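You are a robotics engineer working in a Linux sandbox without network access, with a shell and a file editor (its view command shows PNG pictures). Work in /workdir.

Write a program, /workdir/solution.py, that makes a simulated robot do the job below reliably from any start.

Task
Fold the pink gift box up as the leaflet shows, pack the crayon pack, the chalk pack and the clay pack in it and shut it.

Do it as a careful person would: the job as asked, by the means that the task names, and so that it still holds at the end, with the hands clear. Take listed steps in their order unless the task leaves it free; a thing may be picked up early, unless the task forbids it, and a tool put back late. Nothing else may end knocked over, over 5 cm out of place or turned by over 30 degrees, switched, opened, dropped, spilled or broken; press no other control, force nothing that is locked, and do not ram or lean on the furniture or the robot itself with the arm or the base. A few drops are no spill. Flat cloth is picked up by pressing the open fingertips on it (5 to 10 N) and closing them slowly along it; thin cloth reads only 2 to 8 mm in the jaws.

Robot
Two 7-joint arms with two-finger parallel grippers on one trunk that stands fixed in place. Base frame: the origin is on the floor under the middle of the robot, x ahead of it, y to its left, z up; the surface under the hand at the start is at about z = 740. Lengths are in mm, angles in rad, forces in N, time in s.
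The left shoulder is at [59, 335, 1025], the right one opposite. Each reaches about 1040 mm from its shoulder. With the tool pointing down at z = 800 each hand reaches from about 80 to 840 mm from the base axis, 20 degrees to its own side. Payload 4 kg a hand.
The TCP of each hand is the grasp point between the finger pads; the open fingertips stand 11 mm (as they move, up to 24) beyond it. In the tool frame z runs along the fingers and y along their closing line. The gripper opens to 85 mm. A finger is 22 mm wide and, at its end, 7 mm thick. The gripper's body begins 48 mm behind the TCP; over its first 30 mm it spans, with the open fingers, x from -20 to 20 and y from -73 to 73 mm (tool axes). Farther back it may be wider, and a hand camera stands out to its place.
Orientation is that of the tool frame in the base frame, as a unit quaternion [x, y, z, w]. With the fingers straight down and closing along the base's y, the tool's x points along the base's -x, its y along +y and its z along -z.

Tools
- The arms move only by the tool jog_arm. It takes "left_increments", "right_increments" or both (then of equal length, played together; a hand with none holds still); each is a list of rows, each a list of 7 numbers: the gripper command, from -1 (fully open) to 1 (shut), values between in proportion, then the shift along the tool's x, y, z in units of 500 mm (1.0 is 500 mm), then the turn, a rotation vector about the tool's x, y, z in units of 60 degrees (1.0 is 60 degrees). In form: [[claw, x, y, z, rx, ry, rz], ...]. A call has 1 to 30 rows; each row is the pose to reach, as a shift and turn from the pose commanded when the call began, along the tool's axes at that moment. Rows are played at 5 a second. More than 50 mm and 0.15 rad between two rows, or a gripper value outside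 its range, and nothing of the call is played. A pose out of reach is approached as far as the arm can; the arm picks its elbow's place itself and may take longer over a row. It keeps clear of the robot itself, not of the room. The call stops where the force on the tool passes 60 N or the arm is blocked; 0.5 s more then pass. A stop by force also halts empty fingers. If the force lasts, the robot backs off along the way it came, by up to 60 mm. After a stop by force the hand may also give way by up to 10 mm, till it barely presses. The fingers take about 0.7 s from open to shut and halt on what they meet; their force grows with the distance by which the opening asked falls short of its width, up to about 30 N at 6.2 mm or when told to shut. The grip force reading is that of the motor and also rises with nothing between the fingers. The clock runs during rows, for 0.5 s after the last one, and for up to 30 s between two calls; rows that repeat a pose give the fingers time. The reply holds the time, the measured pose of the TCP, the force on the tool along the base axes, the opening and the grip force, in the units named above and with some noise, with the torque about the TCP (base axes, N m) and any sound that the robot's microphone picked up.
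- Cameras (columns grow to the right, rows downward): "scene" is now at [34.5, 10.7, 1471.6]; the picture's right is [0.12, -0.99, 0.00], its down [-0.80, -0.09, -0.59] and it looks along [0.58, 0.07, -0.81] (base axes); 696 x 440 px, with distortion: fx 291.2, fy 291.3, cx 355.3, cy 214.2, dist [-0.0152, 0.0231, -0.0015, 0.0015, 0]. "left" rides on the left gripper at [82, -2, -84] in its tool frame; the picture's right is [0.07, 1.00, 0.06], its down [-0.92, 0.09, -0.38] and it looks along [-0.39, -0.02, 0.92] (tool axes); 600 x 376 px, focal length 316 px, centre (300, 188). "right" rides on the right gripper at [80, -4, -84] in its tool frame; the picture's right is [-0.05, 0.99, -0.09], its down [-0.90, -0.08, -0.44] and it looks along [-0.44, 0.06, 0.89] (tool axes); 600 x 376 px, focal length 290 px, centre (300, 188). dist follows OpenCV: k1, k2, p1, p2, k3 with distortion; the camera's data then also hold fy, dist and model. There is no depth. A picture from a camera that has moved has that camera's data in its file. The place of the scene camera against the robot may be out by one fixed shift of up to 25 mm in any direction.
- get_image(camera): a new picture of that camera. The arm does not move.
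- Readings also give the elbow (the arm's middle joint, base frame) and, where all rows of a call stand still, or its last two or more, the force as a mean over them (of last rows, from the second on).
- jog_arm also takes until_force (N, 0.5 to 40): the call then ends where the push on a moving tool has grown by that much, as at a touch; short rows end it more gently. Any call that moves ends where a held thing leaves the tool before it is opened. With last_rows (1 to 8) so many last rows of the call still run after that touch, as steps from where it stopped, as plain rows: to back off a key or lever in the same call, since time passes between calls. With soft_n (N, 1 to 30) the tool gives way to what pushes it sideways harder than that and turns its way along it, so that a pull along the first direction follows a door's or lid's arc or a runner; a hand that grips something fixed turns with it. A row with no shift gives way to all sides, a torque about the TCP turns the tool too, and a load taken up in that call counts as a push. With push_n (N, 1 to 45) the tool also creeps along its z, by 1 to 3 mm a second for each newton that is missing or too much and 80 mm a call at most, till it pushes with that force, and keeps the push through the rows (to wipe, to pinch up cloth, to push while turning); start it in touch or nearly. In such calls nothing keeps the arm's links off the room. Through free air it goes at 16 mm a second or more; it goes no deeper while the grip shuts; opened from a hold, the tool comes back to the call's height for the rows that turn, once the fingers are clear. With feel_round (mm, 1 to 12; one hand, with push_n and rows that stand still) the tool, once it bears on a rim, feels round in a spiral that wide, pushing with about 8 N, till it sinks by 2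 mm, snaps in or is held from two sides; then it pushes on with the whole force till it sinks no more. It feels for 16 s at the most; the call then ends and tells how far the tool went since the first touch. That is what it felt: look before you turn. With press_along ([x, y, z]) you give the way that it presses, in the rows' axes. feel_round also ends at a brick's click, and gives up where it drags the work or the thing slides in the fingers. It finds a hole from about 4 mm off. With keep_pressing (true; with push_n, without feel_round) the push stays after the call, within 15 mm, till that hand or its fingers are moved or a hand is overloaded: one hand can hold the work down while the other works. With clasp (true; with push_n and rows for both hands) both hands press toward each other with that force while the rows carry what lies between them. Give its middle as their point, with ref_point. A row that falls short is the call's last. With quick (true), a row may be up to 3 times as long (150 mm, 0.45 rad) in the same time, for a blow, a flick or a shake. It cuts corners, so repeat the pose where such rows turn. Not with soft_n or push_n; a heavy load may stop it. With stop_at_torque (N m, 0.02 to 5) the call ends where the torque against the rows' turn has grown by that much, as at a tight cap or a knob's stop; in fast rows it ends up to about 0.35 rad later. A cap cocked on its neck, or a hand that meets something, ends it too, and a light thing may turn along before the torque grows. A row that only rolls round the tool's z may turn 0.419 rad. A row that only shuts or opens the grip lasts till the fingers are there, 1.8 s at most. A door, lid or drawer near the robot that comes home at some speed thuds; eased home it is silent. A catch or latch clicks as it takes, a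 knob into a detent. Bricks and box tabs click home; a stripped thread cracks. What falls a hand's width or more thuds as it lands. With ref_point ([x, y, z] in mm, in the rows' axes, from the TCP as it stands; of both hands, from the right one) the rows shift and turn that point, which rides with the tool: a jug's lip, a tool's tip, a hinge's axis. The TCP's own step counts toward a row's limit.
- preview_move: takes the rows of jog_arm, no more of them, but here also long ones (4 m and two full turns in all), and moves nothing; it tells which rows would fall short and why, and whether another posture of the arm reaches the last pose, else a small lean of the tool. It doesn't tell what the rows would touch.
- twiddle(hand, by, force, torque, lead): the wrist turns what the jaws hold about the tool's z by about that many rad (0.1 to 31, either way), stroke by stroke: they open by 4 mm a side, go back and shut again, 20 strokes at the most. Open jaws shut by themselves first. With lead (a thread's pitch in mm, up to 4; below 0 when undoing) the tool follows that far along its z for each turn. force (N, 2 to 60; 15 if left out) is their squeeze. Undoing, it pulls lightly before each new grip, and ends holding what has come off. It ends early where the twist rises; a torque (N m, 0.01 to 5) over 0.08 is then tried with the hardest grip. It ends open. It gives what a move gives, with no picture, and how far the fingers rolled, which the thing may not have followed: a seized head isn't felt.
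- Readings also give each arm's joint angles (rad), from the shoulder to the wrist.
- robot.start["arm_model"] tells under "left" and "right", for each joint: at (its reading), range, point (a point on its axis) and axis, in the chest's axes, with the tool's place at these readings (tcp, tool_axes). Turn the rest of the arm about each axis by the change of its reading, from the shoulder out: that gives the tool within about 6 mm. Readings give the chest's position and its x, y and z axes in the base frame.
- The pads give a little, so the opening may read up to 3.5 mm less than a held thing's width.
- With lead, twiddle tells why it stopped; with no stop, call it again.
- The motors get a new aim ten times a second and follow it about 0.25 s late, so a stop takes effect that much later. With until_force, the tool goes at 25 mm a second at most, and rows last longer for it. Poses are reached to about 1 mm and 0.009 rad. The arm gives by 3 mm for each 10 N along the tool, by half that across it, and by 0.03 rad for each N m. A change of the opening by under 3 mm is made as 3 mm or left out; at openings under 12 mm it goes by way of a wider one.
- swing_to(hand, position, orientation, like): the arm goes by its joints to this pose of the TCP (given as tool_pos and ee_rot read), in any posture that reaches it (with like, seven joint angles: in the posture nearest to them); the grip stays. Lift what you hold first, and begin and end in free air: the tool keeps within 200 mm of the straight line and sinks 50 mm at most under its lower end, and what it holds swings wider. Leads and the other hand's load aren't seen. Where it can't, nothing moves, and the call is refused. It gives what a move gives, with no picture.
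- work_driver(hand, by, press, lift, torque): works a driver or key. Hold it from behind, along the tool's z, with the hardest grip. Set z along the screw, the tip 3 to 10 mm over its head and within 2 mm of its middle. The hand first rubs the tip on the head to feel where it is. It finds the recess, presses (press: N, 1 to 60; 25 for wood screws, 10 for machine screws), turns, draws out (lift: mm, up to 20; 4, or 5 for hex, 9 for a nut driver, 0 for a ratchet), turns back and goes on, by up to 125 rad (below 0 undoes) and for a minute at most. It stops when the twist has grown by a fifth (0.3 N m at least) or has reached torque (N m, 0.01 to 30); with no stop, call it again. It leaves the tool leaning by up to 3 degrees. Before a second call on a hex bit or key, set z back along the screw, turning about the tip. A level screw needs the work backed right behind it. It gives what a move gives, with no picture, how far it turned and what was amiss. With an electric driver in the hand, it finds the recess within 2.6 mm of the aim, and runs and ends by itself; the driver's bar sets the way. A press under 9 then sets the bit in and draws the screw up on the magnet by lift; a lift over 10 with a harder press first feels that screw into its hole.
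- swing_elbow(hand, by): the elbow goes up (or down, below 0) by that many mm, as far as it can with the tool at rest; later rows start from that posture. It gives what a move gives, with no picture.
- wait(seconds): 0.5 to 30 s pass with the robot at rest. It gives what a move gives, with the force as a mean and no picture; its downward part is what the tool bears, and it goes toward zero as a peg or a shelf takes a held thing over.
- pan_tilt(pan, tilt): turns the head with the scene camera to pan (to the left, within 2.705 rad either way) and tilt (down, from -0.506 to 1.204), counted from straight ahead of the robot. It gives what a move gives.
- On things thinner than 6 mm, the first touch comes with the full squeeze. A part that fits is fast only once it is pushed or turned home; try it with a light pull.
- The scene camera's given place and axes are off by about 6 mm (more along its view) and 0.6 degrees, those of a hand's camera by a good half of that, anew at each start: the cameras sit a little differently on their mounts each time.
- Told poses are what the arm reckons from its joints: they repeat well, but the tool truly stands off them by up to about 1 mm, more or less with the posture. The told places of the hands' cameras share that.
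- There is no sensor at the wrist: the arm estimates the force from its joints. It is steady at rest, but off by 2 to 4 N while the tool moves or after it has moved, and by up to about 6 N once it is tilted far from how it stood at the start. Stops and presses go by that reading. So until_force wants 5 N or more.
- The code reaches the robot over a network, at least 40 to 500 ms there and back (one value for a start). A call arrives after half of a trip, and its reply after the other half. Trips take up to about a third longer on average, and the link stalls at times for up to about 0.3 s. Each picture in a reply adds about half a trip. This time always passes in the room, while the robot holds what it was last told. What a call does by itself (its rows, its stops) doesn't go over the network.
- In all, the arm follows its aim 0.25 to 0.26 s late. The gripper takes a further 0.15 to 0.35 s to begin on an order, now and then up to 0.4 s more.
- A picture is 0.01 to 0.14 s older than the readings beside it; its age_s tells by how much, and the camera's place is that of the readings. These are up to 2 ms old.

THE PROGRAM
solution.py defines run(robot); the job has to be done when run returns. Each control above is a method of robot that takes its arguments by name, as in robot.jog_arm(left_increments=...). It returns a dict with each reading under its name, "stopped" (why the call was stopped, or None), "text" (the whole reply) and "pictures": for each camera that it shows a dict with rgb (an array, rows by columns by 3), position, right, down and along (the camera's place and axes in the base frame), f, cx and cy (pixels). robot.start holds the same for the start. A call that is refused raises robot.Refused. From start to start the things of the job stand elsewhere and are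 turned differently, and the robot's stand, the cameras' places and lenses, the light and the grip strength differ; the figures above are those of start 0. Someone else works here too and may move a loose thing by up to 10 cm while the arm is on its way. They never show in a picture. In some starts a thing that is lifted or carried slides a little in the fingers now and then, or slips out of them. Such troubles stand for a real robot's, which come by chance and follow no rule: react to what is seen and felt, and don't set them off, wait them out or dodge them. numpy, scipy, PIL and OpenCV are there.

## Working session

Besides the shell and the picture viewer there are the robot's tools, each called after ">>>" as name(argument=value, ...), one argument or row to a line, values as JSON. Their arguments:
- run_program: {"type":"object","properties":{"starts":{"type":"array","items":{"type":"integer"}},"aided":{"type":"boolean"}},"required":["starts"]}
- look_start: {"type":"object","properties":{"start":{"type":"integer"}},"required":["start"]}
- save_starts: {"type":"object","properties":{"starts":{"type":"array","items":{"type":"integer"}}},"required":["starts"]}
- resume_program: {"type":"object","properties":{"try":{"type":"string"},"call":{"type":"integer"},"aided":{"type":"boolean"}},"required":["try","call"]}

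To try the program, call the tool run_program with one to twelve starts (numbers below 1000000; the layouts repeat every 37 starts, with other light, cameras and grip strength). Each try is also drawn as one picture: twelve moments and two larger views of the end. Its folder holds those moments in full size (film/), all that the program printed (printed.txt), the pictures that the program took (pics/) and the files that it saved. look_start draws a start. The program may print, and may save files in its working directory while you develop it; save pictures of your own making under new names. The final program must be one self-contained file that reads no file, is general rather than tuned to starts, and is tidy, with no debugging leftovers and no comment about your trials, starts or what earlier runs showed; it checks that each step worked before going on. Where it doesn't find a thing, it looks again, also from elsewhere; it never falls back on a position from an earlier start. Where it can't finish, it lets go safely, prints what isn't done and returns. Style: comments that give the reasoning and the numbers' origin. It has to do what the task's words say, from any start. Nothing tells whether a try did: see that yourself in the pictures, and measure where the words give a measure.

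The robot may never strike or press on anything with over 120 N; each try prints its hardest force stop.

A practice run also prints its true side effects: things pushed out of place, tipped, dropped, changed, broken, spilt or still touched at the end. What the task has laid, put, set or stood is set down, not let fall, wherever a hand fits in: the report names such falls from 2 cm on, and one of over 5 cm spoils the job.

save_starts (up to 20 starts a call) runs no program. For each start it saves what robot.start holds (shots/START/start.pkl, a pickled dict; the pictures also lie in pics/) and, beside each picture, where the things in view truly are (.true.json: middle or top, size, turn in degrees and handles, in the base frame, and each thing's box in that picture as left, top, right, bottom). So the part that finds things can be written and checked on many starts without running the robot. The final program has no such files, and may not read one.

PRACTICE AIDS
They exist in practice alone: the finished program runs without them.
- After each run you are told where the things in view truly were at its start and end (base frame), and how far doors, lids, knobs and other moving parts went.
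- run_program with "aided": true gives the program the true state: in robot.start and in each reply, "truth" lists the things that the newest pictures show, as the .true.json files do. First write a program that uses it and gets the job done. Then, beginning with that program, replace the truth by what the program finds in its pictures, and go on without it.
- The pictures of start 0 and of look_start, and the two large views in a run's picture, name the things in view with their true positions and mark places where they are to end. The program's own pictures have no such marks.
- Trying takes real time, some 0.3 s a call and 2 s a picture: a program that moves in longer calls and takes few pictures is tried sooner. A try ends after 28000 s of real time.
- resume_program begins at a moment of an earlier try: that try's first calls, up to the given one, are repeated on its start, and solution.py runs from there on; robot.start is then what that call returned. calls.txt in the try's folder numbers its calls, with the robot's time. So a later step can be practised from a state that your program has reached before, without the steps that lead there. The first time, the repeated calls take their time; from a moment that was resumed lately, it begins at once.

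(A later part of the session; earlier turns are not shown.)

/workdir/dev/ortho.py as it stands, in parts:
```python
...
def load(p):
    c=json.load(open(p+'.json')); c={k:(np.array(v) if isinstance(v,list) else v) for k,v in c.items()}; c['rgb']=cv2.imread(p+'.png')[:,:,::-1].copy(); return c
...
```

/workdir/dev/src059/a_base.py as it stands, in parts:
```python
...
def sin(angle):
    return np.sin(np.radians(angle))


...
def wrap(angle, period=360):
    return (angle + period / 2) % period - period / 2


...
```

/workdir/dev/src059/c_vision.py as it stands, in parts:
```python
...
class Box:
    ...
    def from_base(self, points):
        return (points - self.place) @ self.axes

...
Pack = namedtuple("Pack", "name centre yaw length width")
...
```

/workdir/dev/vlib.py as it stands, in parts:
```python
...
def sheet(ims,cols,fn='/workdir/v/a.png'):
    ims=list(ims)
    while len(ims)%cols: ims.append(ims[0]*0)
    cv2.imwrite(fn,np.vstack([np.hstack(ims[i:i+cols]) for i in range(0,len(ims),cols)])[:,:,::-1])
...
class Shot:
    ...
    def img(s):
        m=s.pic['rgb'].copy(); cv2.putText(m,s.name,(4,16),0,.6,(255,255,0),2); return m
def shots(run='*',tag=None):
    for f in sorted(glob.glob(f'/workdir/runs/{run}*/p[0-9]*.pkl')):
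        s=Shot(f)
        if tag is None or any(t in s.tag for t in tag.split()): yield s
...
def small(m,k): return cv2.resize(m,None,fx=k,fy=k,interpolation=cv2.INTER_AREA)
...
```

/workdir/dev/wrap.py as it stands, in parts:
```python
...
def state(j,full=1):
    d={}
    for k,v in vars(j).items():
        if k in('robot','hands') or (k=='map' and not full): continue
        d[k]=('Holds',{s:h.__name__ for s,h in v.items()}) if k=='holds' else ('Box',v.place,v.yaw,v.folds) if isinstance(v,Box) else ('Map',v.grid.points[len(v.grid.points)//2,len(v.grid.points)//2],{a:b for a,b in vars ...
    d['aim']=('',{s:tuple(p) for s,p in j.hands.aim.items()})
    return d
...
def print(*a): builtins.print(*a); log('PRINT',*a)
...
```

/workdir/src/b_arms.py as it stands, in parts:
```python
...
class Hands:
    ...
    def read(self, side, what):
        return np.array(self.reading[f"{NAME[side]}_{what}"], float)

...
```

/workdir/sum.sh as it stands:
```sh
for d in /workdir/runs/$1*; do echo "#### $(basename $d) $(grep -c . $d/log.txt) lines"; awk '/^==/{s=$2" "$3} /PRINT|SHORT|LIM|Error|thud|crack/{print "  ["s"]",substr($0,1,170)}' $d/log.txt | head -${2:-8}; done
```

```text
truly, at the start (base frame, mm): pink gift box middle [426.0, 172.0, 733.0], turned -94.0 degrees; crayon pack middle [531.0, -148.0, 748.0], turned -76.0 degrees; pink gift box inside top [430.0, 172.0, 735.0], turned -94.0 degrees; chalk pack middle [601.0, -102.0, 750.0], turned 49.0 degrees; clay pack middle [451.0, -178.0, 749.0], turned 110.0 degrees; pink gift box left back ear middle [518.0, 280.0, 733.0], turned to 0.0 degrees (shut 90.0, open 0.0); pink gift box back wall middle [511.0, 166.0, 733.0], turned to -0.0 degrees (shut 90.0, open 0.0); pink gift box left outer wall middle [435.0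, 294.0, 733.0], turned to -0.0 degrees (shut 90.0, open 0.0); pink gift box left lid wing middle [603.0, 263.0, 733.0], turned to 0.0 degrees (shut 90.0, open 0.0); pink gift box left wall top middle [437.0, 326.0, 733.0], turned to 0.0 degrees (shut 90.0, open 0.0); pink gift box lid middle [595.0, 160.0, 733.0], turned to -0.0 degrees (shut 90.0, open 0.0); gift board middle [533.0, -137.0, 735.0], turned 108.0 degrees; pink gift box left inner wall middle [439.0, 358.0, 733.0], turned to 0.0 degrees (shut 90.0, open 0.0); pink gift box left front ear middle [350.0, 292.0, 733.0], turned to -0.0 degrees (shut 90.0, open 0.0); pink gift box front wall middle [341.0, 178.0, 733.0], turned to 0.0 degrees (shut 90.0, open 0.0); pink gift box right inner wall middle [413.0, -14.0, 733.0], turned to 0.0 degrees (shut 90.0, open 0.0)
truly, at the end (base frame, mm): pink gift box middle [489.0, 188.0, 733.0], turned -91.0 degrees; crayon pack middle [486.0, 191.0, 744.0], turned -1.0 degrees; pink gift box inside top [493.0, 188.0, 735.0], turned -91.0 degrees; chalk pack middle [485.0, 137.0, 746.0], turned 178.0 degrees; clay pack middle [488.0, 245.0, 746.0], turned 180.0 degrees; pink gift box left wall top middle [491.0, 278.0, 791.0], turned to 91.0 degrees (shut 90.0, open 0.0); pink gift box left lid wing middle [491.0, 269.0, 768.0], turned to 92.3 degrees (shut 90.0, open 0.0); pink gift box left outer wall middle [491.0, 282.0, 763.0], turned to 89.5 degrees (shut 90.0, open 0.0); pink gift box left inner wall middle [491.0, 274.0, 763.0], turned to 88.2 degrees (shut 90.0, open 0.0); pink gift box lid middle [489.0, 188.0, 789.0], turned to 91.3 degrees (shut 90.0, open 0.0); pink gift box front wall middle [432.0, 189.0, 762.0], turned to 89.3 degrees (shut 90.0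, open 0.0); pink gift box tuck flap middle [435.0, 189.0, 761.0], turned to 88.2 degrees (shut 90.0, open 0.0); pink gift box back wall middle [545.0, 187.0, 763.0], turned to 91.0 degrees (shut 90.0, open 0.0); pink gift box right wall top middle [487.0, 98.0, 791.0], turned to 92.5 degrees (shut 90.0, open 0.0); pink gift box right lid wing middle [487.0, 107.0, 768.0], turned to 91.8 degrees (shut 90.0, open 0.0); pink gift box right inner wall middle [487.0, 102.0, 763.0], turned to 86.8 degrees (shut 90.0, open 0.0)
truly, parts that move: pink gift box left back ear turns from 90 (shut) to 0 (open) degrees: 0 at the start, -27.8 to 154.4 on the way, 89.5 at the end; pink gift box back wall turns from 90 (shut) to 0 (open) degrees: -0 at the start, -0 to 148 on the way, 91 at the end; pink gift box left outer wall turns from 90 (shut) to 0 (open) degrees: -0 at the start, -0 to 90.6 on the way, 89.5 at the end; pink gift box left lid wing turns from 90 (shut) to 0 (open) degrees: 0 at the start, 0 to 155.4 on the way, 92.3 at the end; pink gift box left wall top turns from 90 (shut) to 0 (open) degrees: 0 at the start, -0.6 to 98 on the way, 91 at the end; pink gift box lid turns from 90 (shut) to 0 (open) degrees: -0 at the start, -5.1 to 91.3 on the way, 91.3 at the end; pink gift box left inner wall turns from 90 (shut) to 0 (open) degrees: 0 at the start, 0 to 98.7 on the way, 88.2 at the end; pink gift box left front ear turns from 90 (shut) to 0 (open) degrees: -0 at the start, -6.7 to 167.6 on the way, 89.5 at the end
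The box is folded, packed and shut.

start 22: the program ran to its end; ended at 747 s after 272 calls; force stops 0; side effects: none; picture: runs/061_start22/film.png
truly, at the start (base frame, mm): pink gift box middle [412.0, 278.0, 732.0], turned -144.0 degrees; crayon pack middle [523.0, -232.0, 745.0], turned -162.0 degrees; pink gift box inside top [414.0, 275.0, 733.0], turned -144.0 degrees; chalk pack middle [485.0, -132.0, 747.0], turned -140.0 degrees; clay pack middle [429.0, -79.0, 746.0], turned -63.0 degrees; gift board middle [491.0, -152.0, 733.0], turned 30.0 degrees; pink gift box back wall middle [462.0, 209.0, 732.0], turned to -0.0 degrees (shut 90.0, open 0.0); pink gift box left back ear middle [554.0, 278.0, 732.0], turned to 0.0 degrees (shut 90.0, open 0.0); pink gift box left outer wall middle [511.0, 350.0, 732.0], turned to -0.0 degrees (shut 90.0, open 0.0); pink gift box left wall top middle [537.0, 370.0, 732.0], turned to 0.0 degrees (shut 90.0, open 0.0); pink gift box lid middle [512.0, 141.0, 732.0], turned to -0.0 degrees (shut 90.0, open 0.0); pink gift box left lid wing middle [596.0, 202.0, 732.0], turned to 0.0 degrees (shut 90.0, open 0.0); pink gift box front wall middle [362.0, 347.0, 732.0], turned to 0.0 degrees (shut 90.0, open 0.0); pink gift box left front ear middle [455.0, 414.0, 732.0], turned to -0.0 degrees (shut 90.0, open 0.0); pink gift box left inner wall middle [562.0, 388.0, 732.0], turned to 0.0 degrees (shut 90.0, open 0.0); pink gift box right back ear middle [369.0, 142.0, 732.0], turned to 0.0 degrees (shut 90.0, open 0.0)
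truly, at the end (base frame, mm): pink gift box middle [472.0, 242.0, 732.0], turned -91.0 degrees; crayon pack middle [472.0, 192.0, 742.0], turned 177.0 degrees; pink gift box inside top [476.0, 242.0, 733.0], turned -91.0 degrees; chalk pack middle [472.0, 247.0, 744.0], turned 178.0 degrees; clay pack middle [474.0, 297.0, 743.0], turned -1.0 degrees; pink gift box left wall top middle [474.0, 332.0, 790.0], turned to 89.6 degrees (shut 90.0, open 0.0); pink gift box left lid wing middle [474.0, 323.0, 766.0], turned to 92.4 degrees (shut 90.0, open 0.0); pink gift box left outer wall middle [474.0, 335.0, 761.0], turned to 89.5 degrees (shut 90.0, open 0.0); pink gift box left inner wall middle [474.0, 328.0, 761.0], turned to 89.7 degrees (shut 90.0, open 0.0); pink gift box lid middle [472.0, 242.0, 787.0], turned to 91.2 degrees (shut 90.0, open 0.0); pink gift box tuck flap middle [418.0, 243.0, 760.0], turned to 88.4 degrees (shut 90.0, open 0.0); pink gift box front wall middle [415.0, 243.0, 760.0], turned to 89.3 degrees (shut 90.0, open 0.0); pink gift box back wall middle [528.0, 240.0, 761.0], turned to 91.1 degrees (shut 90.0, open 0.0); pink gift box right wall top middle [470.0, 151.0, 790.0], turned to 90.9 degrees (shut 90.0, open 0.0); pink gift box right lid wing middle [471.0, 161.0, 766.0], turned to 94.3 degrees (shut 90.0, open 0.0); pink gift box right inner wall middle [470.0, 155.0, 761.0], turned to 88.4 degrees (shut 90.0, open 0.0)
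truly, parts that move: pink gift box back wall turns from 90 (shut) to 0 (open) degrees: -0 at the start, -0 to 141.3 on the way, 91.1 at the end; pink gift box left back ear turns from 90 (shut) to 0 (open) degrees: 0 at the start, -28.6 to 157.1 on the way, 89.5 at the end; pink gift box left outer wall turns from 90 (shut) to 0 (open) degrees: -0 at the start, -0.2 to 90.5 on the way, 89.5 at the end; pink gift box left wall top turns from 90 (shut) to 0 (open) degrees: 0 at the start, -0.6 to 98.1 on the way, 89.6 at the end; pink gift box lid turns from 90 (shut) to 0 (open) degrees: -0 at the start, -7.3 to 91.2 on the way, 91.2 at the end; pink gift box left lid wing turns from 90 (shut) to 0 (open) degrees: 0 at the start, 0 to 155.7 on the way, 92.4 at the end; pink gift box front wall turns from 90 (shut) to 0 (open) degrees: 0 at the start, 0 to 139.5 on the way, 89.3 at the end; pink gift box left front ear turns from 90 (shut) to 0 (open) degrees: -0 at the start, -6.7 to 156.3 on the way, 89.5 at the end
The box is folded, packed and shut.

start 24: the program ran to its end; ended at 756 s after 275 calls; force stops 0; side effects: none; picture: runs/061_start24/film.png
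truly, at the start (base frame, mm): pink gift box middle [593.0, 250.0, 740.0], turned -116.0 degrees; crayon pack middle [558.0, -71.0, 753.0], turned 166.0 degrees; pink gift box inside top [596.0, 248.0, 741.0], turned -116.0 degrees; chalk pack middle [550.0, -160.0, 754.0], turned -2.0 degrees; clay pack middle [561.0, -240.0, 753.0], turned 54.0 degrees; gift board middle [538.0, -160.0, 741.0], turned 178.0 degrees; pink gift box front wall middle [516.0, 288.0, 740.0], turned to 0.0 degrees (shut 90.0, open 0.0); pink gift box right front ear middle [466.0, 184.0, 740.0], turned to -0.0 degrees (shut 90.0, open 0.0); pink gift box right outer wall middle [538.0, 140.0, 740.0], turned to -0.0 degrees (shut 90.0, open 0.0); pink gift box left front ear middle [568.0, 390.0, 740.0], turned to -0.0 degrees (shut 90.0, open 0.0); pink gift box right wall top middle [524.0, 111.0, 740.0], turned to 0.0 degrees (shut 90.0, open 0.0); pink gift box right inner wall middle [510.0, 83.0, 740.0], turned to 0.0 degrees (shut 90.0, open 0.0); pink gift box left outer wall middle [647.0, 360.0, 740.0], turned to -0.0 degrees (shut 90.0, open 0.0); pink gift box back wall middle [669.0, 212.0, 740.0], turned to -0.0 degrees (shut 90.0, open 0.0); pink gift box right back ear middle [617.0, 110.0, 740.0], turned to 0.0 degrees (shut 90.0, open 0.0); pink gift box left wall top middle [661.0, 389.0, 740.0], turned to 0.0 degrees (shut 90.0, open 0.0)
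truly, at the end (base frame, mm): pink gift box middle [486.0, 228.0, 740.0], turned -89.0 degrees; crayon pack middle [489.0, 178.0, 750.0], turned -180.0 degrees; pink gift box inside top [490.0, 228.0, 741.0], turned -89.0 degrees; chalk pack middle [487.0, 231.0, 751.0], turned 1.0 degrees; clay pack middle [485.0, 282.0, 751.0], turned -178.0 degrees; pink gift box left wall top middle [484.0, 318.0, 798.0], turned to 87.5 degrees (shut 90.0, open 0.0); pink gift box left lid wing middle [485.0, 309.0, 774.0], turned to 92.4 degrees (shut 90.0, open 0.0); pink gift box left outer wall middle [484.0, 321.0, 769.0], turned to 89.5 degrees (shut 90.0, open 0.0); pink gift box left inner wall middle [484.0, 314.0, 769.0], turned to 91.8 degrees (shut 90.0, open 0.0); pink gift box lid middle [487.0, 228.0, 795.0], turned to 91.2 degrees (shut 90.0, open 0.0); pink gift box front wall middle [429.0, 226.0, 768.0], turned to 89.3 degrees (shut 90.0, open 0.0); pink gift box tuck flap middle [432.0, 226.0, 768.0], turned to 88.3 degrees (shut 90.0, open 0.0); pink gift box back wall middle [542.0, 229.0, 769.0], turned to 91.0 degrees (shut 90.0, open 0.0); pink gift box right wall top middle [489.0, 137.0, 798.0], turned to 90.6 degrees (shut 90.0, open 0.0); pink gift box right lid wing middle [489.0, 148.0, 774.0], turned to 95.2 degrees (shut 90.0, open 0.0); pink gift box right inner wall middle [488.0, 141.0, 769.0], turned to 88.7 degrees (shut 90.0, open 0.0)
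truly, parts that move: pink gift box front wall turns from 90 (shut) to 0 (open) degrees: 0 at the start, 0 to 139.3 on the way, 89.3 at the end; pink gift box right front ear turns from 90 (shut) to 0 (open) degrees: -0 at the start, -6.7 to 155 on the way, 89.5 at the end; pink gift box right outer wall turns from 90 (shut) to 0 (open) degrees: -0 at the start, -0 to 90.5 on the way, 89.5 at the end; pink gift box left front ear turns from 90 (shut) to 0 (open) degrees: -0 at the start, -6.7 to 166.4 on the way, 89.5 at the end; pink gift box right wall top turns from 90 (shut) to 0 (open) degrees: 0 at the start, 0 to 98.4 on the way, 90.6 at the end; pink gift box right inner wall turns from 90 (shut) to 0 (open) degrees: 0 at the start, 0 to 109.4 on the way, 88.7 at the end; pink gift box left outer wall turns from 90 (shut) to 0 (open) degrees: -0 at the start, -0 to 90.7 on the way, 89.5 at the end; pink gift box back wall turns from 90 (shut) to 0 (open) degrees: -0 at the start, -0 to 147.5 on the way, 91 at the end
The box is folded, packed and shut.

start 99: the program ran to its end; ended at 855 s after 360 calls; force stops 0; side effects: none; picture: runs/061_start99/film.png
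truly, at the start (base frame, mm): pink gift box middle [617.0, 274.0, 732.0], turned -89.0 degrees; crayon pack middle [867.0, -182.0, 745.0], turned -51.0 degrees; pink gift box inside top [621.0, 274.0, 733.0], turned -89.0 degrees; chalk pack middle [763.0, -197.0, 747.0], turned -99.0 degrees; clay pack middle [678.0, -230.0, 746.0], turned 173.0 degrees; red paint bottle middle [527.0, -223.0, 794.0], turned -18.0 degrees; pink gift box right front ear middle [536.0, 157.0, 732.0], turned to -0.0 degrees (shut 90.0, open 0.0); pink gift box front wall middle [532.0, 272.0, 732.0], turned to 0.0 degrees (shut 90.0, open 0.0); pink gift box right outer wall middle [620.0, 151.0, 732.0], turned to -0.0 degrees (shut 90.0, open 0.0); pink gift box right wall top middle [621.0, 119.0, 732.0], turned to 0.0 degrees (shut 90.0, open 0.0); pink gift box right inner wall middle [621.0, 87.0, 732.0], turned to 0.0 degrees (shut 90.0, open 0.0); pink gift box left front ear middle [530.0, 387.0, 732.0], turned to -0.0 degrees (shut 90.0, open 0.0); pink gift box right back ear middle [704.0, 161.0, 732.0], turned to 0.0 degrees (shut 90.0, open 0.0); pink gift box back wall middle [703.0, 276.0, 732.0], turned to -0.0 degrees (shut 90.0, open 0.0); pink gift box left outer wall middle [614.0, 396.0, 732.0], turned to -0.0 degrees (shut 90.0, open 0.0); pink gift box left wall top middle [613.0, 429.0, 732.0], turned to 0.0 degrees (shut 90.0, open 0.0)
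truly, at the end (base frame, mm): pink gift box middle [581.0, 183.0, 732.0], turned -91.0 degrees; crayon pack middle [576.0, 138.0, 742.0], turned -5.0 degrees; pink gift box inside top [585.0, 183.0, 733.0], turned -91.0 degrees; chalk pack middle [581.0, 190.0, 744.0], turned 180.0 degrees; clay pack middle [581.0, 240.0, 743.0], turned -2.0 degrees; pink gift box left wall top middle [582.0, 273.0, 790.0], turned to 87.3 degrees (shut 90.0, open 0.0); pink gift box left lid wing middle [580.0, 264.0, 775.0], turned to 92.3 degrees (shut 90.0, open 0.0); pink gift box left outer wall middle [582.0, 276.0, 761.0], turned to 89.5 degrees (shut 90.0, open 0.0); pink gift box left inner wall middle [582.0, 269.0, 762.0], turned to 92.0 degrees (shut 90.0, open 0.0); pink gift box lid middle [582.0, 183.0, 796.0], turned to 82.3 degrees (shut 90.0, open 0.0); pink gift box tuck flap middle [528.0, 183.0, 777.0], turned to 96.3 degrees (shut 90.0, open 0.0); pink gift box front wall middle [524.0, 183.0, 761.0], turned to 89.3 degrees (shut 90.0, open 0.0); pink gift box back wall middle [637.0, 182.0, 761.0], turned to 91.0 degrees (shut 90.0, open 0.0); pink gift box right wall top middle [580.0, 92.0, 790.0], turned to 91.2 degrees (shut 90.0, open 0.0); pink gift box right lid wing middle [578.0, 102.0, 775.0], turned to 93.1 degrees (shut 90.0, open 0.0); pink gift box right inner wall middle [580.0, 96.0, 761.0], turned to 88.1 degrees (shut 90.0, open 0.0)
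truly, parts that move: pink gift box right front ear turns from 90 (shut) to 0 (open) degrees: -0 at the start, -6.7 to 160.2 on the way, 89.5 at the end; pink gift box front wall turns from 90 (shut) to 0 (open) degrees: 0 at the start, -7.1 to 139.4 on the way, 89.3 at the end; pink gift box right outer wall turns from 90 (shut) to 0 (open) degrees: -0 at the start, -0 to 90.5 on the way, 89.5 at the end; pink gift box right wall top turns from 90 (shut) to 0 (open) degrees: 0 at the start, 0 to 98.4 on the way, 91.2 at the end; pink gift box right inner wall turns from 90 (shut) to 0 (open) degrees: 0 at the start, 0 to 99 on the way, 88.1 at the end; pink gift box left front ear turns from 90 (shut) to 0 (open) degrees: -0 at the start, -6.7 to 162.6 on the way, 89.5 at the end; pink gift box right back ear turns from 90 (shut) to 0 (open) degrees: 0 at the start, -29.2 to 158.9 on the way, 89.5 at the end; pink gift box back wall turns from 90 (shut) to 0 (open) degrees: -0 at the start, -0 to 141 on the way, 91 at the end
Trying again: a crease stands at 79 degrees instead of 86..96.
Trying again: a crease stands at 79 degrees instead of 86..96.
The box is folded, packed and shut.
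```

```bash
cd /workdir; sh sum.sh 061 6 | grep -v "folded, packed" | cut -c1-150; awk '/^== 15/,0' runs/061_start99/log.txt | cut -c1-170
```

```text
#### 061_start10 305 lines
#### 061_start11 329 lines
  [10 put_pack_in] 150 440s put_pack_in562/bring_pack502 |r 43,-315,125 w80.2 LIMr[7] 
  [10 put_pack_in] 155 446s put_pack_in562/bring_pack517 |r 43,-316,125 w79.9 LIMr[7] 
#### 061_start13 321 lines
  [10 put_pack_in] 158 418s put_pack_in562/bring_pack502 |r 139,-419,124 w80.3 LIMr[7] 
  [10 put_pack_in] 160 419s bring_pack509/press |r 148,-411,43 w0.0 LIMr[7] 
  [10 put_pack_in] 161 421s bring_pack509/press |r 149,-412,28 w0.0 LIMr[7] 
  [10 put_pack_in] 164 424s put_pack_in562/bring_pack517 |r 139,-419,124 w80.3 LIMr[7] 
  [10 put_pack_in] 166 426s put_pack_in562/bring_pack521 |r 142,-418,40 w56.6 LIMr[7] 
  [12 put_pack_in] 204 494s put_pack_in562/bring_pack502 |r 63,-387,124 w80.0 LIMr[7] 
#### 061_start18 362 lines
  [15 fold_tuck] 287 722s look135/approach |r 25,-191,200 w0.0 LIMr[6, 7] 
  [15 fold_tuck]   SHORT right 1.1 0.056 [ 1.37  1.16  1.88  1.7  -1.46  2.05 -3.06]
  [15 fold_tuck] 288 723s look135/approach |r 25,-191,200 w0.0 LIMr[6, 7] 
  [15 fold_tuck]   SHORT right 1.2 0.056 [ 1.37  1.16  1.88  1.7  -1.46  2.04 -3.06]
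#### 061_start21 311 lines
#### 061_start22 321 lines
#### 061_start24 325 lines
#### 061_start6 304 lines
#### 061_start7 324 lines
#### 061_start8 386 lines
  [12 put_pack_in] PRINT Trying again: the chalk pack is nowhere to be seen.
  [12 put_pack_in] PRINT Trying again: the chalk pack is nowhere to be seen.
  [12 put_pack_in] PRINT Trying again: the chalk pack is nowhere to be seen.
  [12 put_pack_in] PRINT Stopped: the chalk pack is nowhere to be seen. Not done: put the third pack in, fold the left wing, fold the right wing, fold
#### 061_start9 320 lines
#### 061_start99 425 lines
  [16 shut_lid] PRINT Trying again: a crease stands at 79 degrees instead of 86..96.
  [16 shut_lid] PRINT Trying again: a crease stands at 79 degrees instead of 86..96.
== 15 fold_tuck call 269
270 655s by_tuck110/approach box0,-2,0 y0 t0 |r 57,-70,244 w59.9 
271 657s hold62/by_tuck111 |r 58,-31,187 w59.9 
272 660s by_tuck112/grip |r 58,-30,186 w3.0 
273 662s let_go |l 57,68,244 w24.1 
274 664s by_rim105/approach |l -22,118,91 w35.9 
275 665s press |l -22,98,73 w35.9 
276 666s press |l -22,98,58 F-2,-1,8 w35.9 
277 668s press |l -22,98,57 F-3,-1,15 w37.4 
278 668s press |l -21,98,58 F-5,-1,19 w37.7 
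279 672s fold_tuck597 box1,-3,0 y0 t0 tk=91 lid=-6 |r 60,-31,171 F-4,-2,5 w3.3 
280 677s fold_tuck598 wait: 
281 679s fold_tuck599 tk=51 lid=-3 |r 55,-31,181 F0,-4,5 w3.0 
282 682s let_go lid=-1 |r 13,-71,220 w24.1 
283 687s look135/approach |r 25,-190,199 w0.0 
284 687s look789/look136 get_image:right
  LOOK moved 1.7,-0.6,-0.0 err 0.2,2.1,-0.1
  CHECK {'lid': -1, 'tuck': 50}
== 16 shut_lid call 284
285 689s look135/approach box0,-2,0 y0 t0 |r 25,-190,200 w0.0 
286 689s look789/look136 get_image:right
  LOOK moved 0.2,-0.1,-0.1 err 0.5,1.9,-0.2
  CHECK {'lid': -1}
287 694s shut_lid616/approach |r 31,-35,224 w84.7 
288 697s shut_lid619 box-1,-2,0 y0 t0 lid=51 |r -43,-5,119 w85.1 
289 701s shut_lid620 box1,-2,0 y0 t0 tk=94 lid=54 cray-2,-46,12y-4t0 chal2,6,14y1t0 clay0,57,13y0t0 |l -22,99,57 w35.9 |r -26,-5,107 w43.3 stopped in row 15 (right hand):
290 702s shut_lid620 box2,-2,0 y0 t0 tk=98 |l -22,98,57 F-3,-1,15 w36.6 |r -24,-5,105 F-5,-4,3 w43.3 
291 704s shut_lid622 box4,-2,0 y1 t0 tk=107 cray-0,-46,12y-4t0 chal4,6,14y1t0 clay2,57,13y0t0 |l -22,97,58 w35.9 |r -20,-5,107 w38.9 stopped in row 5 (right hand): the he
292 707s shut_lid622 lid=71 |l -22,98,57 F-1,-1,16 w36.6 |r -31,-5,80 F-2,-5,3 w38.9 
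293 708s shut_lid627 tk=102 |r -50,-3,89 w75.5 
294 711s shut_lid628 tk=100 lid=78 |r -52,-2,76 F8,1,18 w79.5 
295 722s shut_lid629 wait: box3,-2,0 y1 t0 
296 724s shut_lid630 |r -64,-3,118 w74.7 
297 729s look135/approach box3,-3,0 y1 t0 |r 25,-189,199 w0.0 
298 729s look789/look136 get_image:right
  LOOK moved 3.4,-0.6,0.2 err 0.3,2.0,-0.5
  CHECK {'lid': 79}
PRINT Trying again: a crease stands at 79 degrees instead of 86..96.
299 729s clear_hands787 get_image:scene box0,-2,0 y0 t0
300 731s clear_hands640/let_go |r 33,-211,264 w24.1 
301 732s clear_hands787/clear_hands642 |r 33,-211,263 w24.1 
302 734s clear_hands640/let_go |l -24,129,121 w44.8 
303 735s clear_hands787/clear_hands642 box0,-2,0 y1 t0 |l -25,129,180 w44.8 
304 735s clear_hands787 get_image:scene
305 739s approach box0,-2,0 y0 t0 |l 25,190,198 w0.0 
306 741s look135/approach box0,-2,0 y1 t0 |r 25,-188,200 w0.0 
307 741s look789/look136 get_image:right
  LOOK moved -0.2,0.2,0.1 err 0.0,1.9,-0.7
308 746s by_rim105/approach box0,-2,0 y0 t0 |l -22,118,90 w35.9 
309 747s press |l -22,98,72 w35.9 
310 748s press |l -21,98,58 F-2,0,9 w36.3 
311 749s press |l -21,98,58 F-4,0,15 w37.4 
312 750s press |l -21,98,57 F-4,0,19 w37.4 
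313 751s look135/approach |r 24,-189,200 w0.0 
314 751s look789/look136 get_image:right
  LOOK moved 0.2,0.0,-0.0 err 0.3,2.2,-0.4
315 753s look135/approach |r 24,-189,200 w0.0 
316 753s look789/look136 get_image:right
  LOOK moved -0.0,-0.0,0.0 err 0.2,2.2,-0.4
  CHECK {'lid': 78}
317 758s shut_lid616/approach |r -26,-33,195 w85.1 
318 760s shut_lid619 |r -41,-3,118 w85.1 
319 764s shut_lid620 |r -24,-3,106 w42.2 
320 767s shut_lid622 |r -34,1,86 F-4,1,6 w40.7 
321 769s shut_lid627 |r -50,-4,89 w74.7 
322 772s shut_lid628 |r -53,-1,75 F5,1,16 w79.5 
323 782s shut_lid629 wait: lw=94 clay-1,55,13y-0t0 
324 785s shut_lid630 lw=93 |r -64,-3,117 w75.1 
325 789s look135/approach |r 24,-189,199 w0.0 
326 789s look789/look136 get_image:right
  LOOK moved 0.0,-0.1,-0.3 err 0.5,2.1,-0.2
  CHECK {'lid': 79}
PRINT Trying again: a crease stands at 79 degrees instead of 86..96.
327 789s clear_hands787 get_image:scene
328 791s clear_hands640/let_go |r 38,-211,264 w24.1 
329 792s clear_hands787/clear_hands642 |r 38,-211,263 w24.1 
330 794s clear_hands640/let_go |l -21,129,120 w45.1 
331 795s clear_hands787/clear_hands642 |l -21,128,179 w45.1 
332 795s clear_hands787 get_image:scene
333 800s approach |l 26,190,199 w0.0 
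334 802s look135/approach |r 25,-189,199 w0.0 
335 802s look789/look136 get_image:right
  LOOK moved -0.2,-0.0,0.2 err -0.1,2.1,0.2
336 807s by_rim105/approach |l -22,118,90 w35.9 
337 808s press |l -22,98,71 w35.9 
338 809s press |l -21,98,58 F-3,-1,9 w36.3 
339 810s press |l -21,98,58 F-4,-1,14 w37.4 
340 811s press |l -21,98,57 F-4,0,18 w37.4 
341 812s look135/approach |r 24,-189,200 w0.0 
342 812s look789/look136 get_image:right
  LOOK moved 0.1,-0.0,-0.0 err 0.3,2.1,-0.0
343 814s look135/approach |r 24,-189,200 w0.0 
344 814s look789/look136 get_image:right
  LOOK moved -0.0,-0.1,0.0 err 0.3,2.0,-0.0
  CHECK {'lid': 79}
345 818s shut_lid616/approach |r -26,-33,195 w84.7 
346 820s shut_lid619 |r -43,-3,117 w84.7 
347 824s shut_lid620 |r -24,-3,106 w42.2 
348 828s shut_lid622 tk=95 lid=84 |r -32,-2,84 F-3,-2,6 w39.2 
349 829s shut_lid627 tk=96 |r -49,-3,89 w75.1 
350 832s shut_lid628 |r -56,-2,70 F4,0,13 w78.4 
351 843s shut_lid629 wait: 
352 844s shut_lid630 lid=82 B=91 |r -63,-3,118 w75.1 
353 849s look135/approach |r 24,-189,200 w0.0 
354 849s look789/look136 get_image:right
  LOOK moved 0.1,-0.0,-0.1 err -0.2,2.0,-0.2
  CHECK {'lid': 88}
PRINT The box is folded, packed and shut.
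355 849s clear_hands787 get_image:scene
356 851s clear_hands640/let_go |r 38,-212,264 w24.1 
357 852s clear_hands787/clear_hands642 |r 38,-212,264 w24.1 
358 854s clear_hands640/let_go |l -20,129,120 w45.1 
359 855s clear_hands787/clear_hands642 |l -20,129,179 w45.1 
360 855s clear_hands787 get_image:scene
END
```

```bash
cd /workdir && awk '/^== 10/,0' runs/061_start8/log.txt | cut -c1-150 | grep -E "==|PLAN|chal|cray|clay|PRINT|stop" | head -40
```

```text
== 10 put_pack_in 1 call 141
  PLAN clay [  64. -324.   22.] [-56.  -6.   0.] 45.8
161 426s put_pack_in562/bring_pack529 clay2,26,85y-0t0 |r 4,27,84 w42.8 
162 428s put_pack_in572 clay2,26,17y1t8 |r 4,27,16 w42.8 
163 431s put_pack_in573 clay2,26,14y1t0 |r 4,26,51 w48.4 
165 438s put_pack_in575/push_pack_a539 clay1,51,15y1t0 |r 5,15,40 w0.0 
== 11 put_pack_in -1 call 168
  PLAN crayon [ -16. -352.   22.] [-35.  -6.   0.] 47.4
181 456s put_pack_in562/bring_pack525 chal-59,-381,29y-38t73 |r -13,-353,13 w46.8 
182 458s put_pack_in562/bring_pack525 chal-58,-378,27y-41t89 |r -13,-353,14 w46.0 
183 461s put_pack_in562/bring_pack529 cray1,-27,86y-0t0 |r 5,-27,83 w46.0 
184 463s put_pack_in572 cray0,-28,17y-1t8 |r 4,-28,14 w46.0 
185 465s put_pack_in573 cray1,-28,13y-1t0 |r 5,-28,50 w52.4 
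187 471s put_pack_in575/push_pack_a539 cray1,-51,13y-1t0 |r 5,-13,41 w0.0 
== 12 put_pack_in 0 call 190
  PLAN chalk [ -53. -382.   22.] [-43.  -6.   0.] 24.0
PRINT Trying again: the chalk pack is nowhere to be seen.
PRINT Trying again: the chalk pack is nowhere to be seen.
PRINT Trying again: the chalk pack is nowhere to be seen.
PRINT Stopped: the chalk pack is nowhere to be seen. Not done: put the third pack in, fold the left wing, fold the right wing, fold the tuck flap, shu
```

```bash
cd /workdir && sed -n 305,353p src/c_vision.py; export OMP_NUM_THREADS=1 OPENBLAS_NUM_THREADS=1; cat > /tmp/t.py <<'EOF'
exec(open('/workdir/dev/vlib.py').read())
S=[s for s in shots('061_start8','put_pack_in') if 168<int(s.f[-7:-4])<215]
print([(s.name[-3:],s.cam,s.tag[0]) for s in S])
sheet([small(s.img(),.75) for s in S if s.side][:6],3)
for d in sorted(glob.glob('/workdir/runs/059*')+glob.glob('/workdir/runs/061*')):
    F=sorted(glob.glob(d+'/p[0-9]*.pkl')); X=[x for x in map(Shot,F[-14:]) if 'fold_wing' in x.tag]
    if not X: continue
    s=X[0]; o=d[-7:]+' box %.1f'%s.box.from_base(s.true.place)[1]; T={}
    for x in map(Shot,F[-14:]):
        if x.f<=s.f: T.update(x.truth)
    for side in (1,0,-1):
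        p=Pack(*s.state['packed'][1][side]); t=T[p.name+' pack']; c=s.box.from_base(np.array(t['centre'])); y=wrap(t['yaw']-s.true.yaw,180); L,W,H=sorted(t['size'])[::-1]
        o+=f' | {p.name[:4]} {L:.0f}x{W:.0f}x{H:.0f} w{p.width:.1f} v{c[1]:.0f} y{y:.0f}'+(f' out{side*s.true.from_base(np.array(t["centre"]))[1]+W/2+L/2*abs(sin(y)):.0f}' if side else '')
    print(o)
EOF
python3 /tmp/t.py
```

```text
        return None
    return unpack(x)[:2]


# Each pack's usual size and the hues of its wrapper. Sizes differ by up to 8 percent.
PACKS = {"clay": ((71, 40.5, 20), (205, 245)),
         "crayon": ((88, 46, 18), (38, 72)),
         "chalk": ((82, 42, 22), (105, 175))}
BOARD = 6.0         # the packs lie on a board of this thickness
Pack = namedtuple("Pack", "name centre yaw length width")


def hue_and_depth(rgb, grey):
    """Hue and saturation, with grey as the white point. Dark pixels count as pale."""
    rgb = np.nan_to_num(rgb / grey).astype(np.float32)
    return cv2.cvtColor(rgb, cv2.COLOR_RGB2HSV)[..., 0], np.ptp(rgb, axis=-1) / (rgb.max(-1) + 0.1)


def grey_of(view):
    """The colour of the table and floor, which make up most of the paler pixels."""
    rgb = view.picture["rgb"][::4, ::4].reshape(-1, 3).astype(float)
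    rgb = rgb[(rgb.min(1) > 0.6 * rgb.max(1)) & (rgb[:, 1] > 50)]
    return np.median(rgb[tint(rgb) <= np.median(tint(rgb))], axis=0)


def find_pack(view, name, centre, radius, tolerance, grey):
    """The patch of the wrapper's colour that is nearest to the pack in size, or None.

    centre lies at half the pack's height: there the outline of its top and of the sides
    that the camera sees comes out even about the true middle.
    """
    (length, width, height), (low, high) = PACKS[name]
    grid = Grid(centre, radius, 1 if radius < 250 else 2)
    hue, depth = hue_and_depth(view.plan_view(grid), grey)
    pack = None
    for least in (0.2, 0.3, 0.4):       # glare pales a wrapper, and the board is bluish
        wrapper = ((hue > low) & (hue < high) & (depth > least)).astype(np.uint8)
        for contour in cv2.findContours(cv2.morphologyEx(wrapper, cv2.MORPH_CLOSE, np.ones((3, 3))),
                                        cv2.RETR_EXTERNAL, cv2.CHAIN_APPROX_SIMPLE)[0]:
            rim = grid.points[contour[:, 0, 1], contour[:, 0, 0], :2]
            (x, y), (a, b), yaw = cv2.minAreaRect(rim.astype(np.float32))
            yaw += 90 * (a < b)
            sight = (view.place - (x, y, centre[2])) @ turn(UP, yaw)
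            size = (max(a, b), min(a, b)) - height * abs(sight[:2]) / sight[2]
            miss = abs(size / (length, width) - 1).sum()
            if miss < tolerance:
                tolerance, pack = miss, Pack(name, np.array([x, y, centre[2]]), yaw, *size)
    return pack

[('171', 'right', 'look_for_pack'), ('173', 'right', 'still_there'), ('178', 'right', 'still_there'), ('189', 'right', 'put_pack_in'), ('193', 'right', 'look_for_pack'), ('195', 'right', 'still_there'), ('198', 'right', 'look_for_pack'), ('203', 'scene', 'scene_view'), ('205', 'right', 'look_for_pack'), ('210', 'scene', 'scene_view'), ('212', 'right', 'look_for_pack')]
_start3 box -0.9 | clay 67x38x21 w38.0 v55 y1 out75 | chal 76x39x22 w39.3 v3 y0 | cray 83x44x18 w43.6 v-51 y-1 out73
_start4 box 0.0 | clay 69x40x20 w39.2 v54 y1 out75 | chal 77x39x20 w39.2 v4 y0 | cray 91x47x18 w47.6 v-49 y-2 out74
_start5 box -0.8 | clay 74x42x21 w41.9 v53 y0 out75 | chal 88x45x22 w44.8 v3 y-1 | cray 87x45x17 w45.6 v-50 y-2 out73
start86 box -2.7 | clay 71x41x21 w40.5 v53 y0 out76 | chal 86x44x22 w43.9 v4 y0 | cray 94x49x18 w49.3 v-49 y-1 out71
start89 box -1.5 | clay 74x42x21 w42.1 v52 y0 out74 | chal 85x43x22 w43.7 v0 y-2 | cray 83x43x18 w43.3 v-53 y-2 out75
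start93 box -2.1 | chal 77x39x20 w39.4 v54 y2 out77 | cray 94x49x19 w49.1 v1 y1 | clay 74x42x20 w42.1 v-53 y-1 out73
start97 box -0.8 | cray 95x49x18 w50.0 v48 y1 out74 | clay 66x38x21 w37.2 v-4 y-1 | chal 77x39x22 w39.3 v-54 y-2 out74
start10 box -1.1 | clay 70x40x21 w39.7 v53 y1 out75 | chal 80x41x22 w41.3 v4 y0 | cray 93x49x18 w48.8 v-50 y-2 out75
start11 box -0.4 | clay 71x41x20 w40.1 v53 y1 out74 | cray 86x45x17 w45.9 v2 y0 | chal 82x42x21 w42.2 v-53 y-1 out74
start13 box -2.3 | clay 70x40x20 w39.4 v53 y1 out76 | chal 85x44x23 w43.7 v2 y0 | cray 81x42x17 w42.5 v-53 y-1 out73
start18 box -1.2 | clay 75x43x21 w42.9 v53 y0 out76 | chal 80x41x21 w40.7 v3 y-1 | cray 94x49x18 w49.8 v-49 y-2 out73
start21 box -3.0 | clay 70x40x21 w40.0 v53 y1 out77 | cray 82x43x18 w42.8 v0 y1 | chal 79x41x23 w40.5 v-55 y-1 out73
start22 box -1.9 | clay 68x39x19 w38.8 v53 y0 out74 | chal 83x43x23 w42.4 v3 y0 | cray 87x45x17 w45.6 v-52 y-2 out74
start24 box -1.8 | clay 73x42x19 w41.3 v52 y1 out76 | chal 88x45x21 w44.8 v1 y0 | cray 87x46x19 w45.5 v-52 y-1 out74
_start6 box -1.6 | cray 95x50x19 w49.7 v51 y0 out78 | clay 69x39x20 w38.7 v-2 y-1 | chal 81x41x22 w41.6 v-50 y-2 out70
_start7 box -2.9 | cray 83x44x18 w43.7 v51 y1 out77 | chal 82x42x21 w42.5 v-1 y2 | clay 74x42x20 w41.5 v-53 y-1 out72
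_start9 box -2.4 | cray 94x49x18 w48.8 v49 y2 out77 | clay 70x40x19 w39.2 v-5 y1 | chal 80x41x20 w40.8 v-54 y0 out72
```

View /workdir/v/a.png

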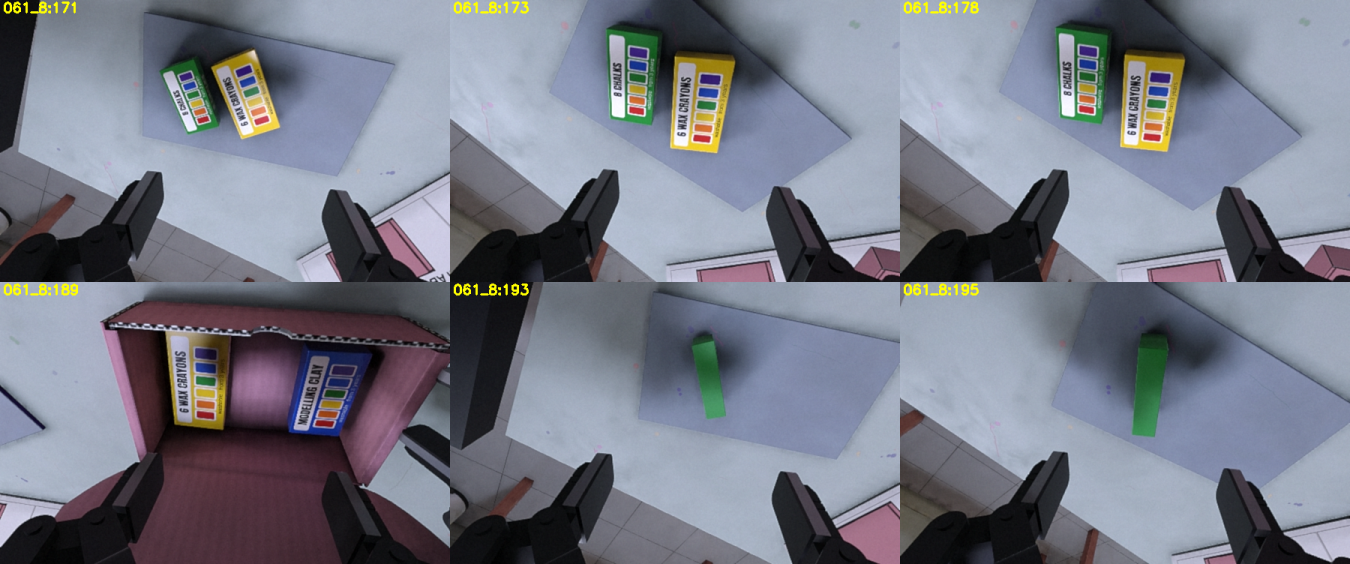

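```bash
cd /workdir && grep -E "^==|LOOK" runs/061_start18/log.txt | awk '/^==/{printf "\n%s %s:",$2,$3} /LOOK/{printf " [%s e%s]",$3,$5}' | cut -c1-150; echo; python3 - <<'EOF'
import pickle,glob
for d in sorted(glob.glob('/workdir/runs/061*')):
    o=d[-7:]
    for k in (1,2,3,8,10,13):
        try: b=pickle.load(open(f'{d}/state{k}.pkl','rb'))[1]['box']; o+=f' | {b[1][0]:.0f},{b[1][1]:.0f},{b[2]:.0f}'
        except Exception as e: pass
    print(o)
EOF
awk '/^== 1 /,/^== 2 /' runs/061_start10/log.txt | cut -c1-140 | head -12; grep -h "raise_blank2" runs/061*/log.txt | grep -E "F=-[0-9]{2}" | cut -c1-140
```

```text
0 lay_out: [0.3,0.2,-0.0 e-0.5,0.2,-0.4]
1 fold_front_wall:
2 fold_back_wall: [0.8,0.9,-0.5 e-0.6,-0.3,-0.2] [1.0,1.5,0.3 e-0.7,-0.1,0.0]
3 fold_ear: [0.1,0.2,0.1 e-0.7,0.1,-0.4]
4 fold_ear: [0.2,-0.2,0.0 e-0.8,-0.2,-0.4]
5 fold_ear: [-1.0,1.3,-0.1 e-1.2,-0.5,-0.2]
6 fold_ear: [0.2,-0.2,-0.1 e-1.2,-0.4,-0.1]
7 right_back_wall: [-0.2,0.2,-0.0 e-1.3,-0.5,-0.3]
8 roll_side: [-3.1,-0.8,-2.1 e-4.3,0.2,-2.2]
9 roll_side: [0.4,0.6,-0.1 e-0.0,0.5,-0.2]
10 put_pack_in:
11 put_pack_in:
12 put_pack_in:
13 fold_wing: [-2.0,-2.0,-0.2 e-1.7,-0.8,-0.4]
14 fold_wing: [0.7,1.6,-0.8 e0.0,0.2,-0.1]
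15 fold_tuck: [1.0,0.2,-0.5 e0.4,0.4,-0.7]
16 shut_lid: [0.2,0.0,-0.1 e0.4,0.3,-0.6] [-0.1,0.2,-0.3 e0.2,1.0,-0.9]

start10 | 444,199,7 | 444,199,7 | 448,200,7 | 448,200,8 | 447,200,8 | 447,200,8
start11 | 471,216,0 | 471,216,0 | 473,217,0 | 473,218,0 | 475,216,0 | 475,216,0
start13 | 469,230,2 | 469,230,2 | 470,232,3 | 472,233,3 | 471,232,3 | 471,232,3
start18 | 425,231,-12 | 425,231,-12 | 428,233,-12 | 427,235,-12 | 424,235,-14 | 424,235,-14
start21 | 466,187,-0 | 466,187,-0 | 467,188,0 | 472,189,0 | 470,191,1 | 470,191,1
start22 | 468,242,0 | 468,242,0 | 470,243,-0 | 468,244,0 | 471,243,-0 | 471,243,-0
start24 | 478,226,2 | 478,226,2 | 484,228,2 | 489,229,2 | 486,230,2 | 486,230,2
_start6 | 442,230,4 | 442,230,4 | 447,233,4 | 450,234,3 | 448,234,3 | 448,234,3
_start7 | 468,152,1 | 468,152,1 | 469,154,2 | 469,155,2 | 469,153,2 | 469,153,2
_start8 | 469,213,-3 | 469,213,-3 | 472,214,-3 | 476,214,-3 | 473,215,-3
_start9 | 475,153,1 | 475,153,1 | 477,155,1 | 476,156,1 | 477,153,1 | 477,153,1
start99 | 573,185,-1 | 573,185,-1 | 574,188,-1 | 575,188,-0 | 576,188,-1 | 576,188,-1
== 1 fold_front_wall call 28
29 64s raise_blank261/approach |r -95,-26,124 w60.0 
30 66s fold_front_281/raise_blank262 |r -92,-26,14 w60.0 
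31 69s fold_front_281/raise_blank263 |r -83,-24,5 F-11,-2,8 w63.2 
32 73s fold_front_281/raise_blank264 box14,-1,17 y0 t36 B=35 F=7 RO=2 |r -43,-25,109 F-10,-2,5 w62.1 
33 78s fold_front_281/raise_blank265 box4,-1,4 y0 t7 F=-0 B=7 |r -74,-25,11 F-8,1,2 w62.4 
34 84s fold_front_281/raise_blank267 box51,-1,29 y0 t80 B=80 F=4 LO=2 |r 66,-12,152 w60.8 
35 86s fold_front_281/raise_blank269 |r 36,-25,143 w3.2 
36 89s fold_front_283 box51,-1,29 y0 t79 B=78 |l 25,190,200 w0.0 
37 91s fold_front_286 box73,0,29 y0 t100 F=-15 B=100 LO=0 |r 80,-25,143 F-3,-2,14 w3.2 
38 97s fold_front_287 wait: box73,-1,29 y0 t100 
39 101s fold_front_288 box2,-1,0 y0 t0 F=83 B=42 |r -59,-25,32 F1,1,7 w3.2 
```

```bash
cd /workdir && grep -h -E "shut_lid628|shut_lid630" runs/061*/log.txt | cut -d' ' -f3- | cut -c1-90 | grep -v "^shut_lid630 |" | head -16; grep -h -A1 "LOOK" runs/061*/log.txt runs/059*/log.txt| grep "CHECK {'lid': [0-9][0-9]}" | tr -d '\n' | sed "s/CHECK {'lid'://g"; echo; for d in runs/061* runs/059*; do awk '/^== 8/,/^== 9/' $d/log.txt | grep LOOK | awk '{printf "%s ", $5}'; done; echo; for d in runs/061*; do awk '/^== 8/,/^== 10/' $d/log.txt | grep -E "roll_side(399|400|402)" | sed -e 's/box[-0-9,]* y-\?[0-9]* //; s/roll_side//; s/stopped.*//' | cut -d' ' -f3- | sed -e 's/|[lr] [-0-9,]* //g; s/ w[0-9.]*//g; s/[lr][fb]e=[0-9]* \?//g; s/heard: //' | tr '\n' ';' | cut -c1-260; echo; done
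```

```text
shut_lid628 tk=88 lid=91 |r -63,-4,62 F-2,-1,7 w76.5 
shut_lid628 tk=88 lid=92 |r -62,-4,61 F0,-1,7 w75.5 
shut_lid628 tk=88 lid=91 |r -63,-5,61 F2,-1,7 w76.0 
shut_lid628 tk=88 lid=92 |r -62,-4,61 F0,0,6 w76.8 
shut_lid628 tk=88 lid=91 |r -62,-6,61 F-1,2,6 w76.0 
shut_lid628 tk=88 lid=91 |r -62,-5,61 F2,-3,6 w76.4 
shut_lid628 box-1,-2,1 y0 t0 tk=88 lid=91 |r -63,-4,61 F-3,-1,7 w76.6 
shut_lid628 tk=88 lid=91 |r -64,-3,62 F2,-2,7 w75.7 
shut_lid628 tk=88 lid=91 |r -61,-4,62 F0,-1,9 w76.0 
shut_lid628 tk=88 lid=92 |r -63,-4,61 F2,-2,8 w75.6 
shut_lid628 tk=100 lid=78 |r -52,-2,76 F8,1,18 w79.5 
shut_lid628 |r -53,-1,75 F5,1,16 w79.5 
shut_lid630 lw=93 |r -64,-3,117 w75.1 
shut_lid628 |r -56,-2,70 F4,0,13 w78.4 
shut_lid630 lid=82 B=91 |r -63,-3,118 w75.1 
   90}   91}   93}   90}   92}   94}   91}   91}   92}   94}   79}   78}   79}   79}   88}   90}   91}   91}   91}   91}   91}   88}
-0.2,-0.4,0.1 -0.3,-0.9,0.0 0.1,-0.4,-0.1 -4.3,0.2,-2.2 -0.1,-0.0,-0.1 -0.9,-0.7,-0.1 -0.3,-0.5,0.1 0.8,-0.4,-0.3 -0.7,-0.1,0.2 0.5,-1.3,0.3 0.5,-0.7,0.1 -0.2,-0.4,0.4 -1.0,19.6,0.8 1.0,-1.1,0.2 -0.5,-0.1,-0.0 -0.5,0.1,0.1 -0.2,-0.3,0.4 -0.2,-0.8,-0.0 -0.4,-0.3,0.3 -0.3,-0.5,-0.0 
399 t0 LI=106 LT=70 ;400 t0 LT=73 F-4,1,20 F1,-1,6 ;402 LI=100 LT=79 ;399 RI=109 RT=69 ;400 t0 RT=72 F-4,-2,13 ;402 RI=100 RT=79 ;

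399 t0 LI=99 LT=80 click, click ;399 t0 F1,0,4 ;400 t0 F-5,3,22 ;402 t0 ;399 RI=99 RT=80 click, click ;399 t0 F-2,3,2 ;400 F-3,-4,14 ;402 t0 F-1,4,12 ;

399 LI=106 LT=70 ;400 LI=100 LT=80 F-3,0,20 click, click;402 ;399 t0 RI=109 RT=70 ;400 t0 F-2,-4,12 ;402 t0 RI=101 RT=78 ;

399 t0 LI=104 LT=71 F0,-5,3 F0,5,4 ;400 t0 LI=109 F-4,-3,22 ;402 t0 LI=100 LT=79 ;399 t0 RI=105 RT=70 F-2,-4,8 F0,4,2 ;400 t0 RI=109 F-1,-2,4 F-3,-3,16 ;402 t0 RI=101 RT=78 ;

399 t0 LI=99 LT=80 F-2,0,4 click, click ;399 t1 F0,3,7 ;400 t0 F-4,-3,16 ;402 ;399 RI=108 RT=70 ;400 t0 RT=72 F-4,-2,14 ;402 RI=101 RT=79 ;

399 t0 LI=99 LT=80 click, click ;399 F1,3,3 ;400 F-2,-1,17 ;402 t0 ;399 t0 RI=105 RT=70 F1,4,2 ;400 t0 RI=110 F-2,-2,14 ;402 t0 RI=101 RT=78 F0,1,8 ;

399 t0 LI=109 LT=70 ;399 t0 F-2,0,4 ;400 t0 F-6,-3,19 ;402 LI=101 LT=79 ;399 RI=109 RT=69 ;399 ;400 F-5,-3,13 ;402 RI=102 RT=77 ;

399 t2 LI=108 LT=70 F=89 ;400 t1 LI=112 LT=68 B=86 F0,0,15 ;402 t0 LI=102 LT=77 F=87 ;399 t0 RI=107 RT=70 F-1,2,5 ;400 RI=110 F-1,2,9 F-2,-6,15 ;402 t0 RI=101 RT=78 ;

399 t0 LI=91 LT=78 ;399 LI=108 LT=70 F0,0,5 F0,2,4 ;400 LI=106 LT=74 F-4,1,23 ;402 t0 LI=100 LT=79 ;399 t0 RI=102 RT=71 F-1,1,6 ;400 t0 RI=110 F-5,-5,21 ;402 RI=100 RT=79 ;

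399 t0 LI=108 LT=70 B=86 ;399 t0 F1,0,4 ;400 F-4,2,20 ;402 LI=101 LT=78 ;399 RI=108 RT=70 ;399 t0 ;400 F-2,-2,13 ;402 t0 RI=102 RT=77 ;

399 t3 LI=109 LT=70 F=90 B=86 F1,-4,2 ;400 t2 LI=111 F-1,-3,16 ;402 t0 LI=102 LT=78 F=86 ;399 t0 RI=95 RT=76 F-1,-4,3 ;399 t0 RI=102 RT=78 F1,3,5 ;400 t0 F-3,-7,13 ;402 t0 RI=99 RT=80 click, click;

399 t3 LI=108 LT=70 F=89 ;400 t1 F-3,-1,10 ;402 t0 LI=101 LT=78 F=87 B=86 ;399 RI=99 RT=80 click, click ;399 t0 F-3,0,5 ;400 t0 F-4,-5,12 ;402 t0 ;
```

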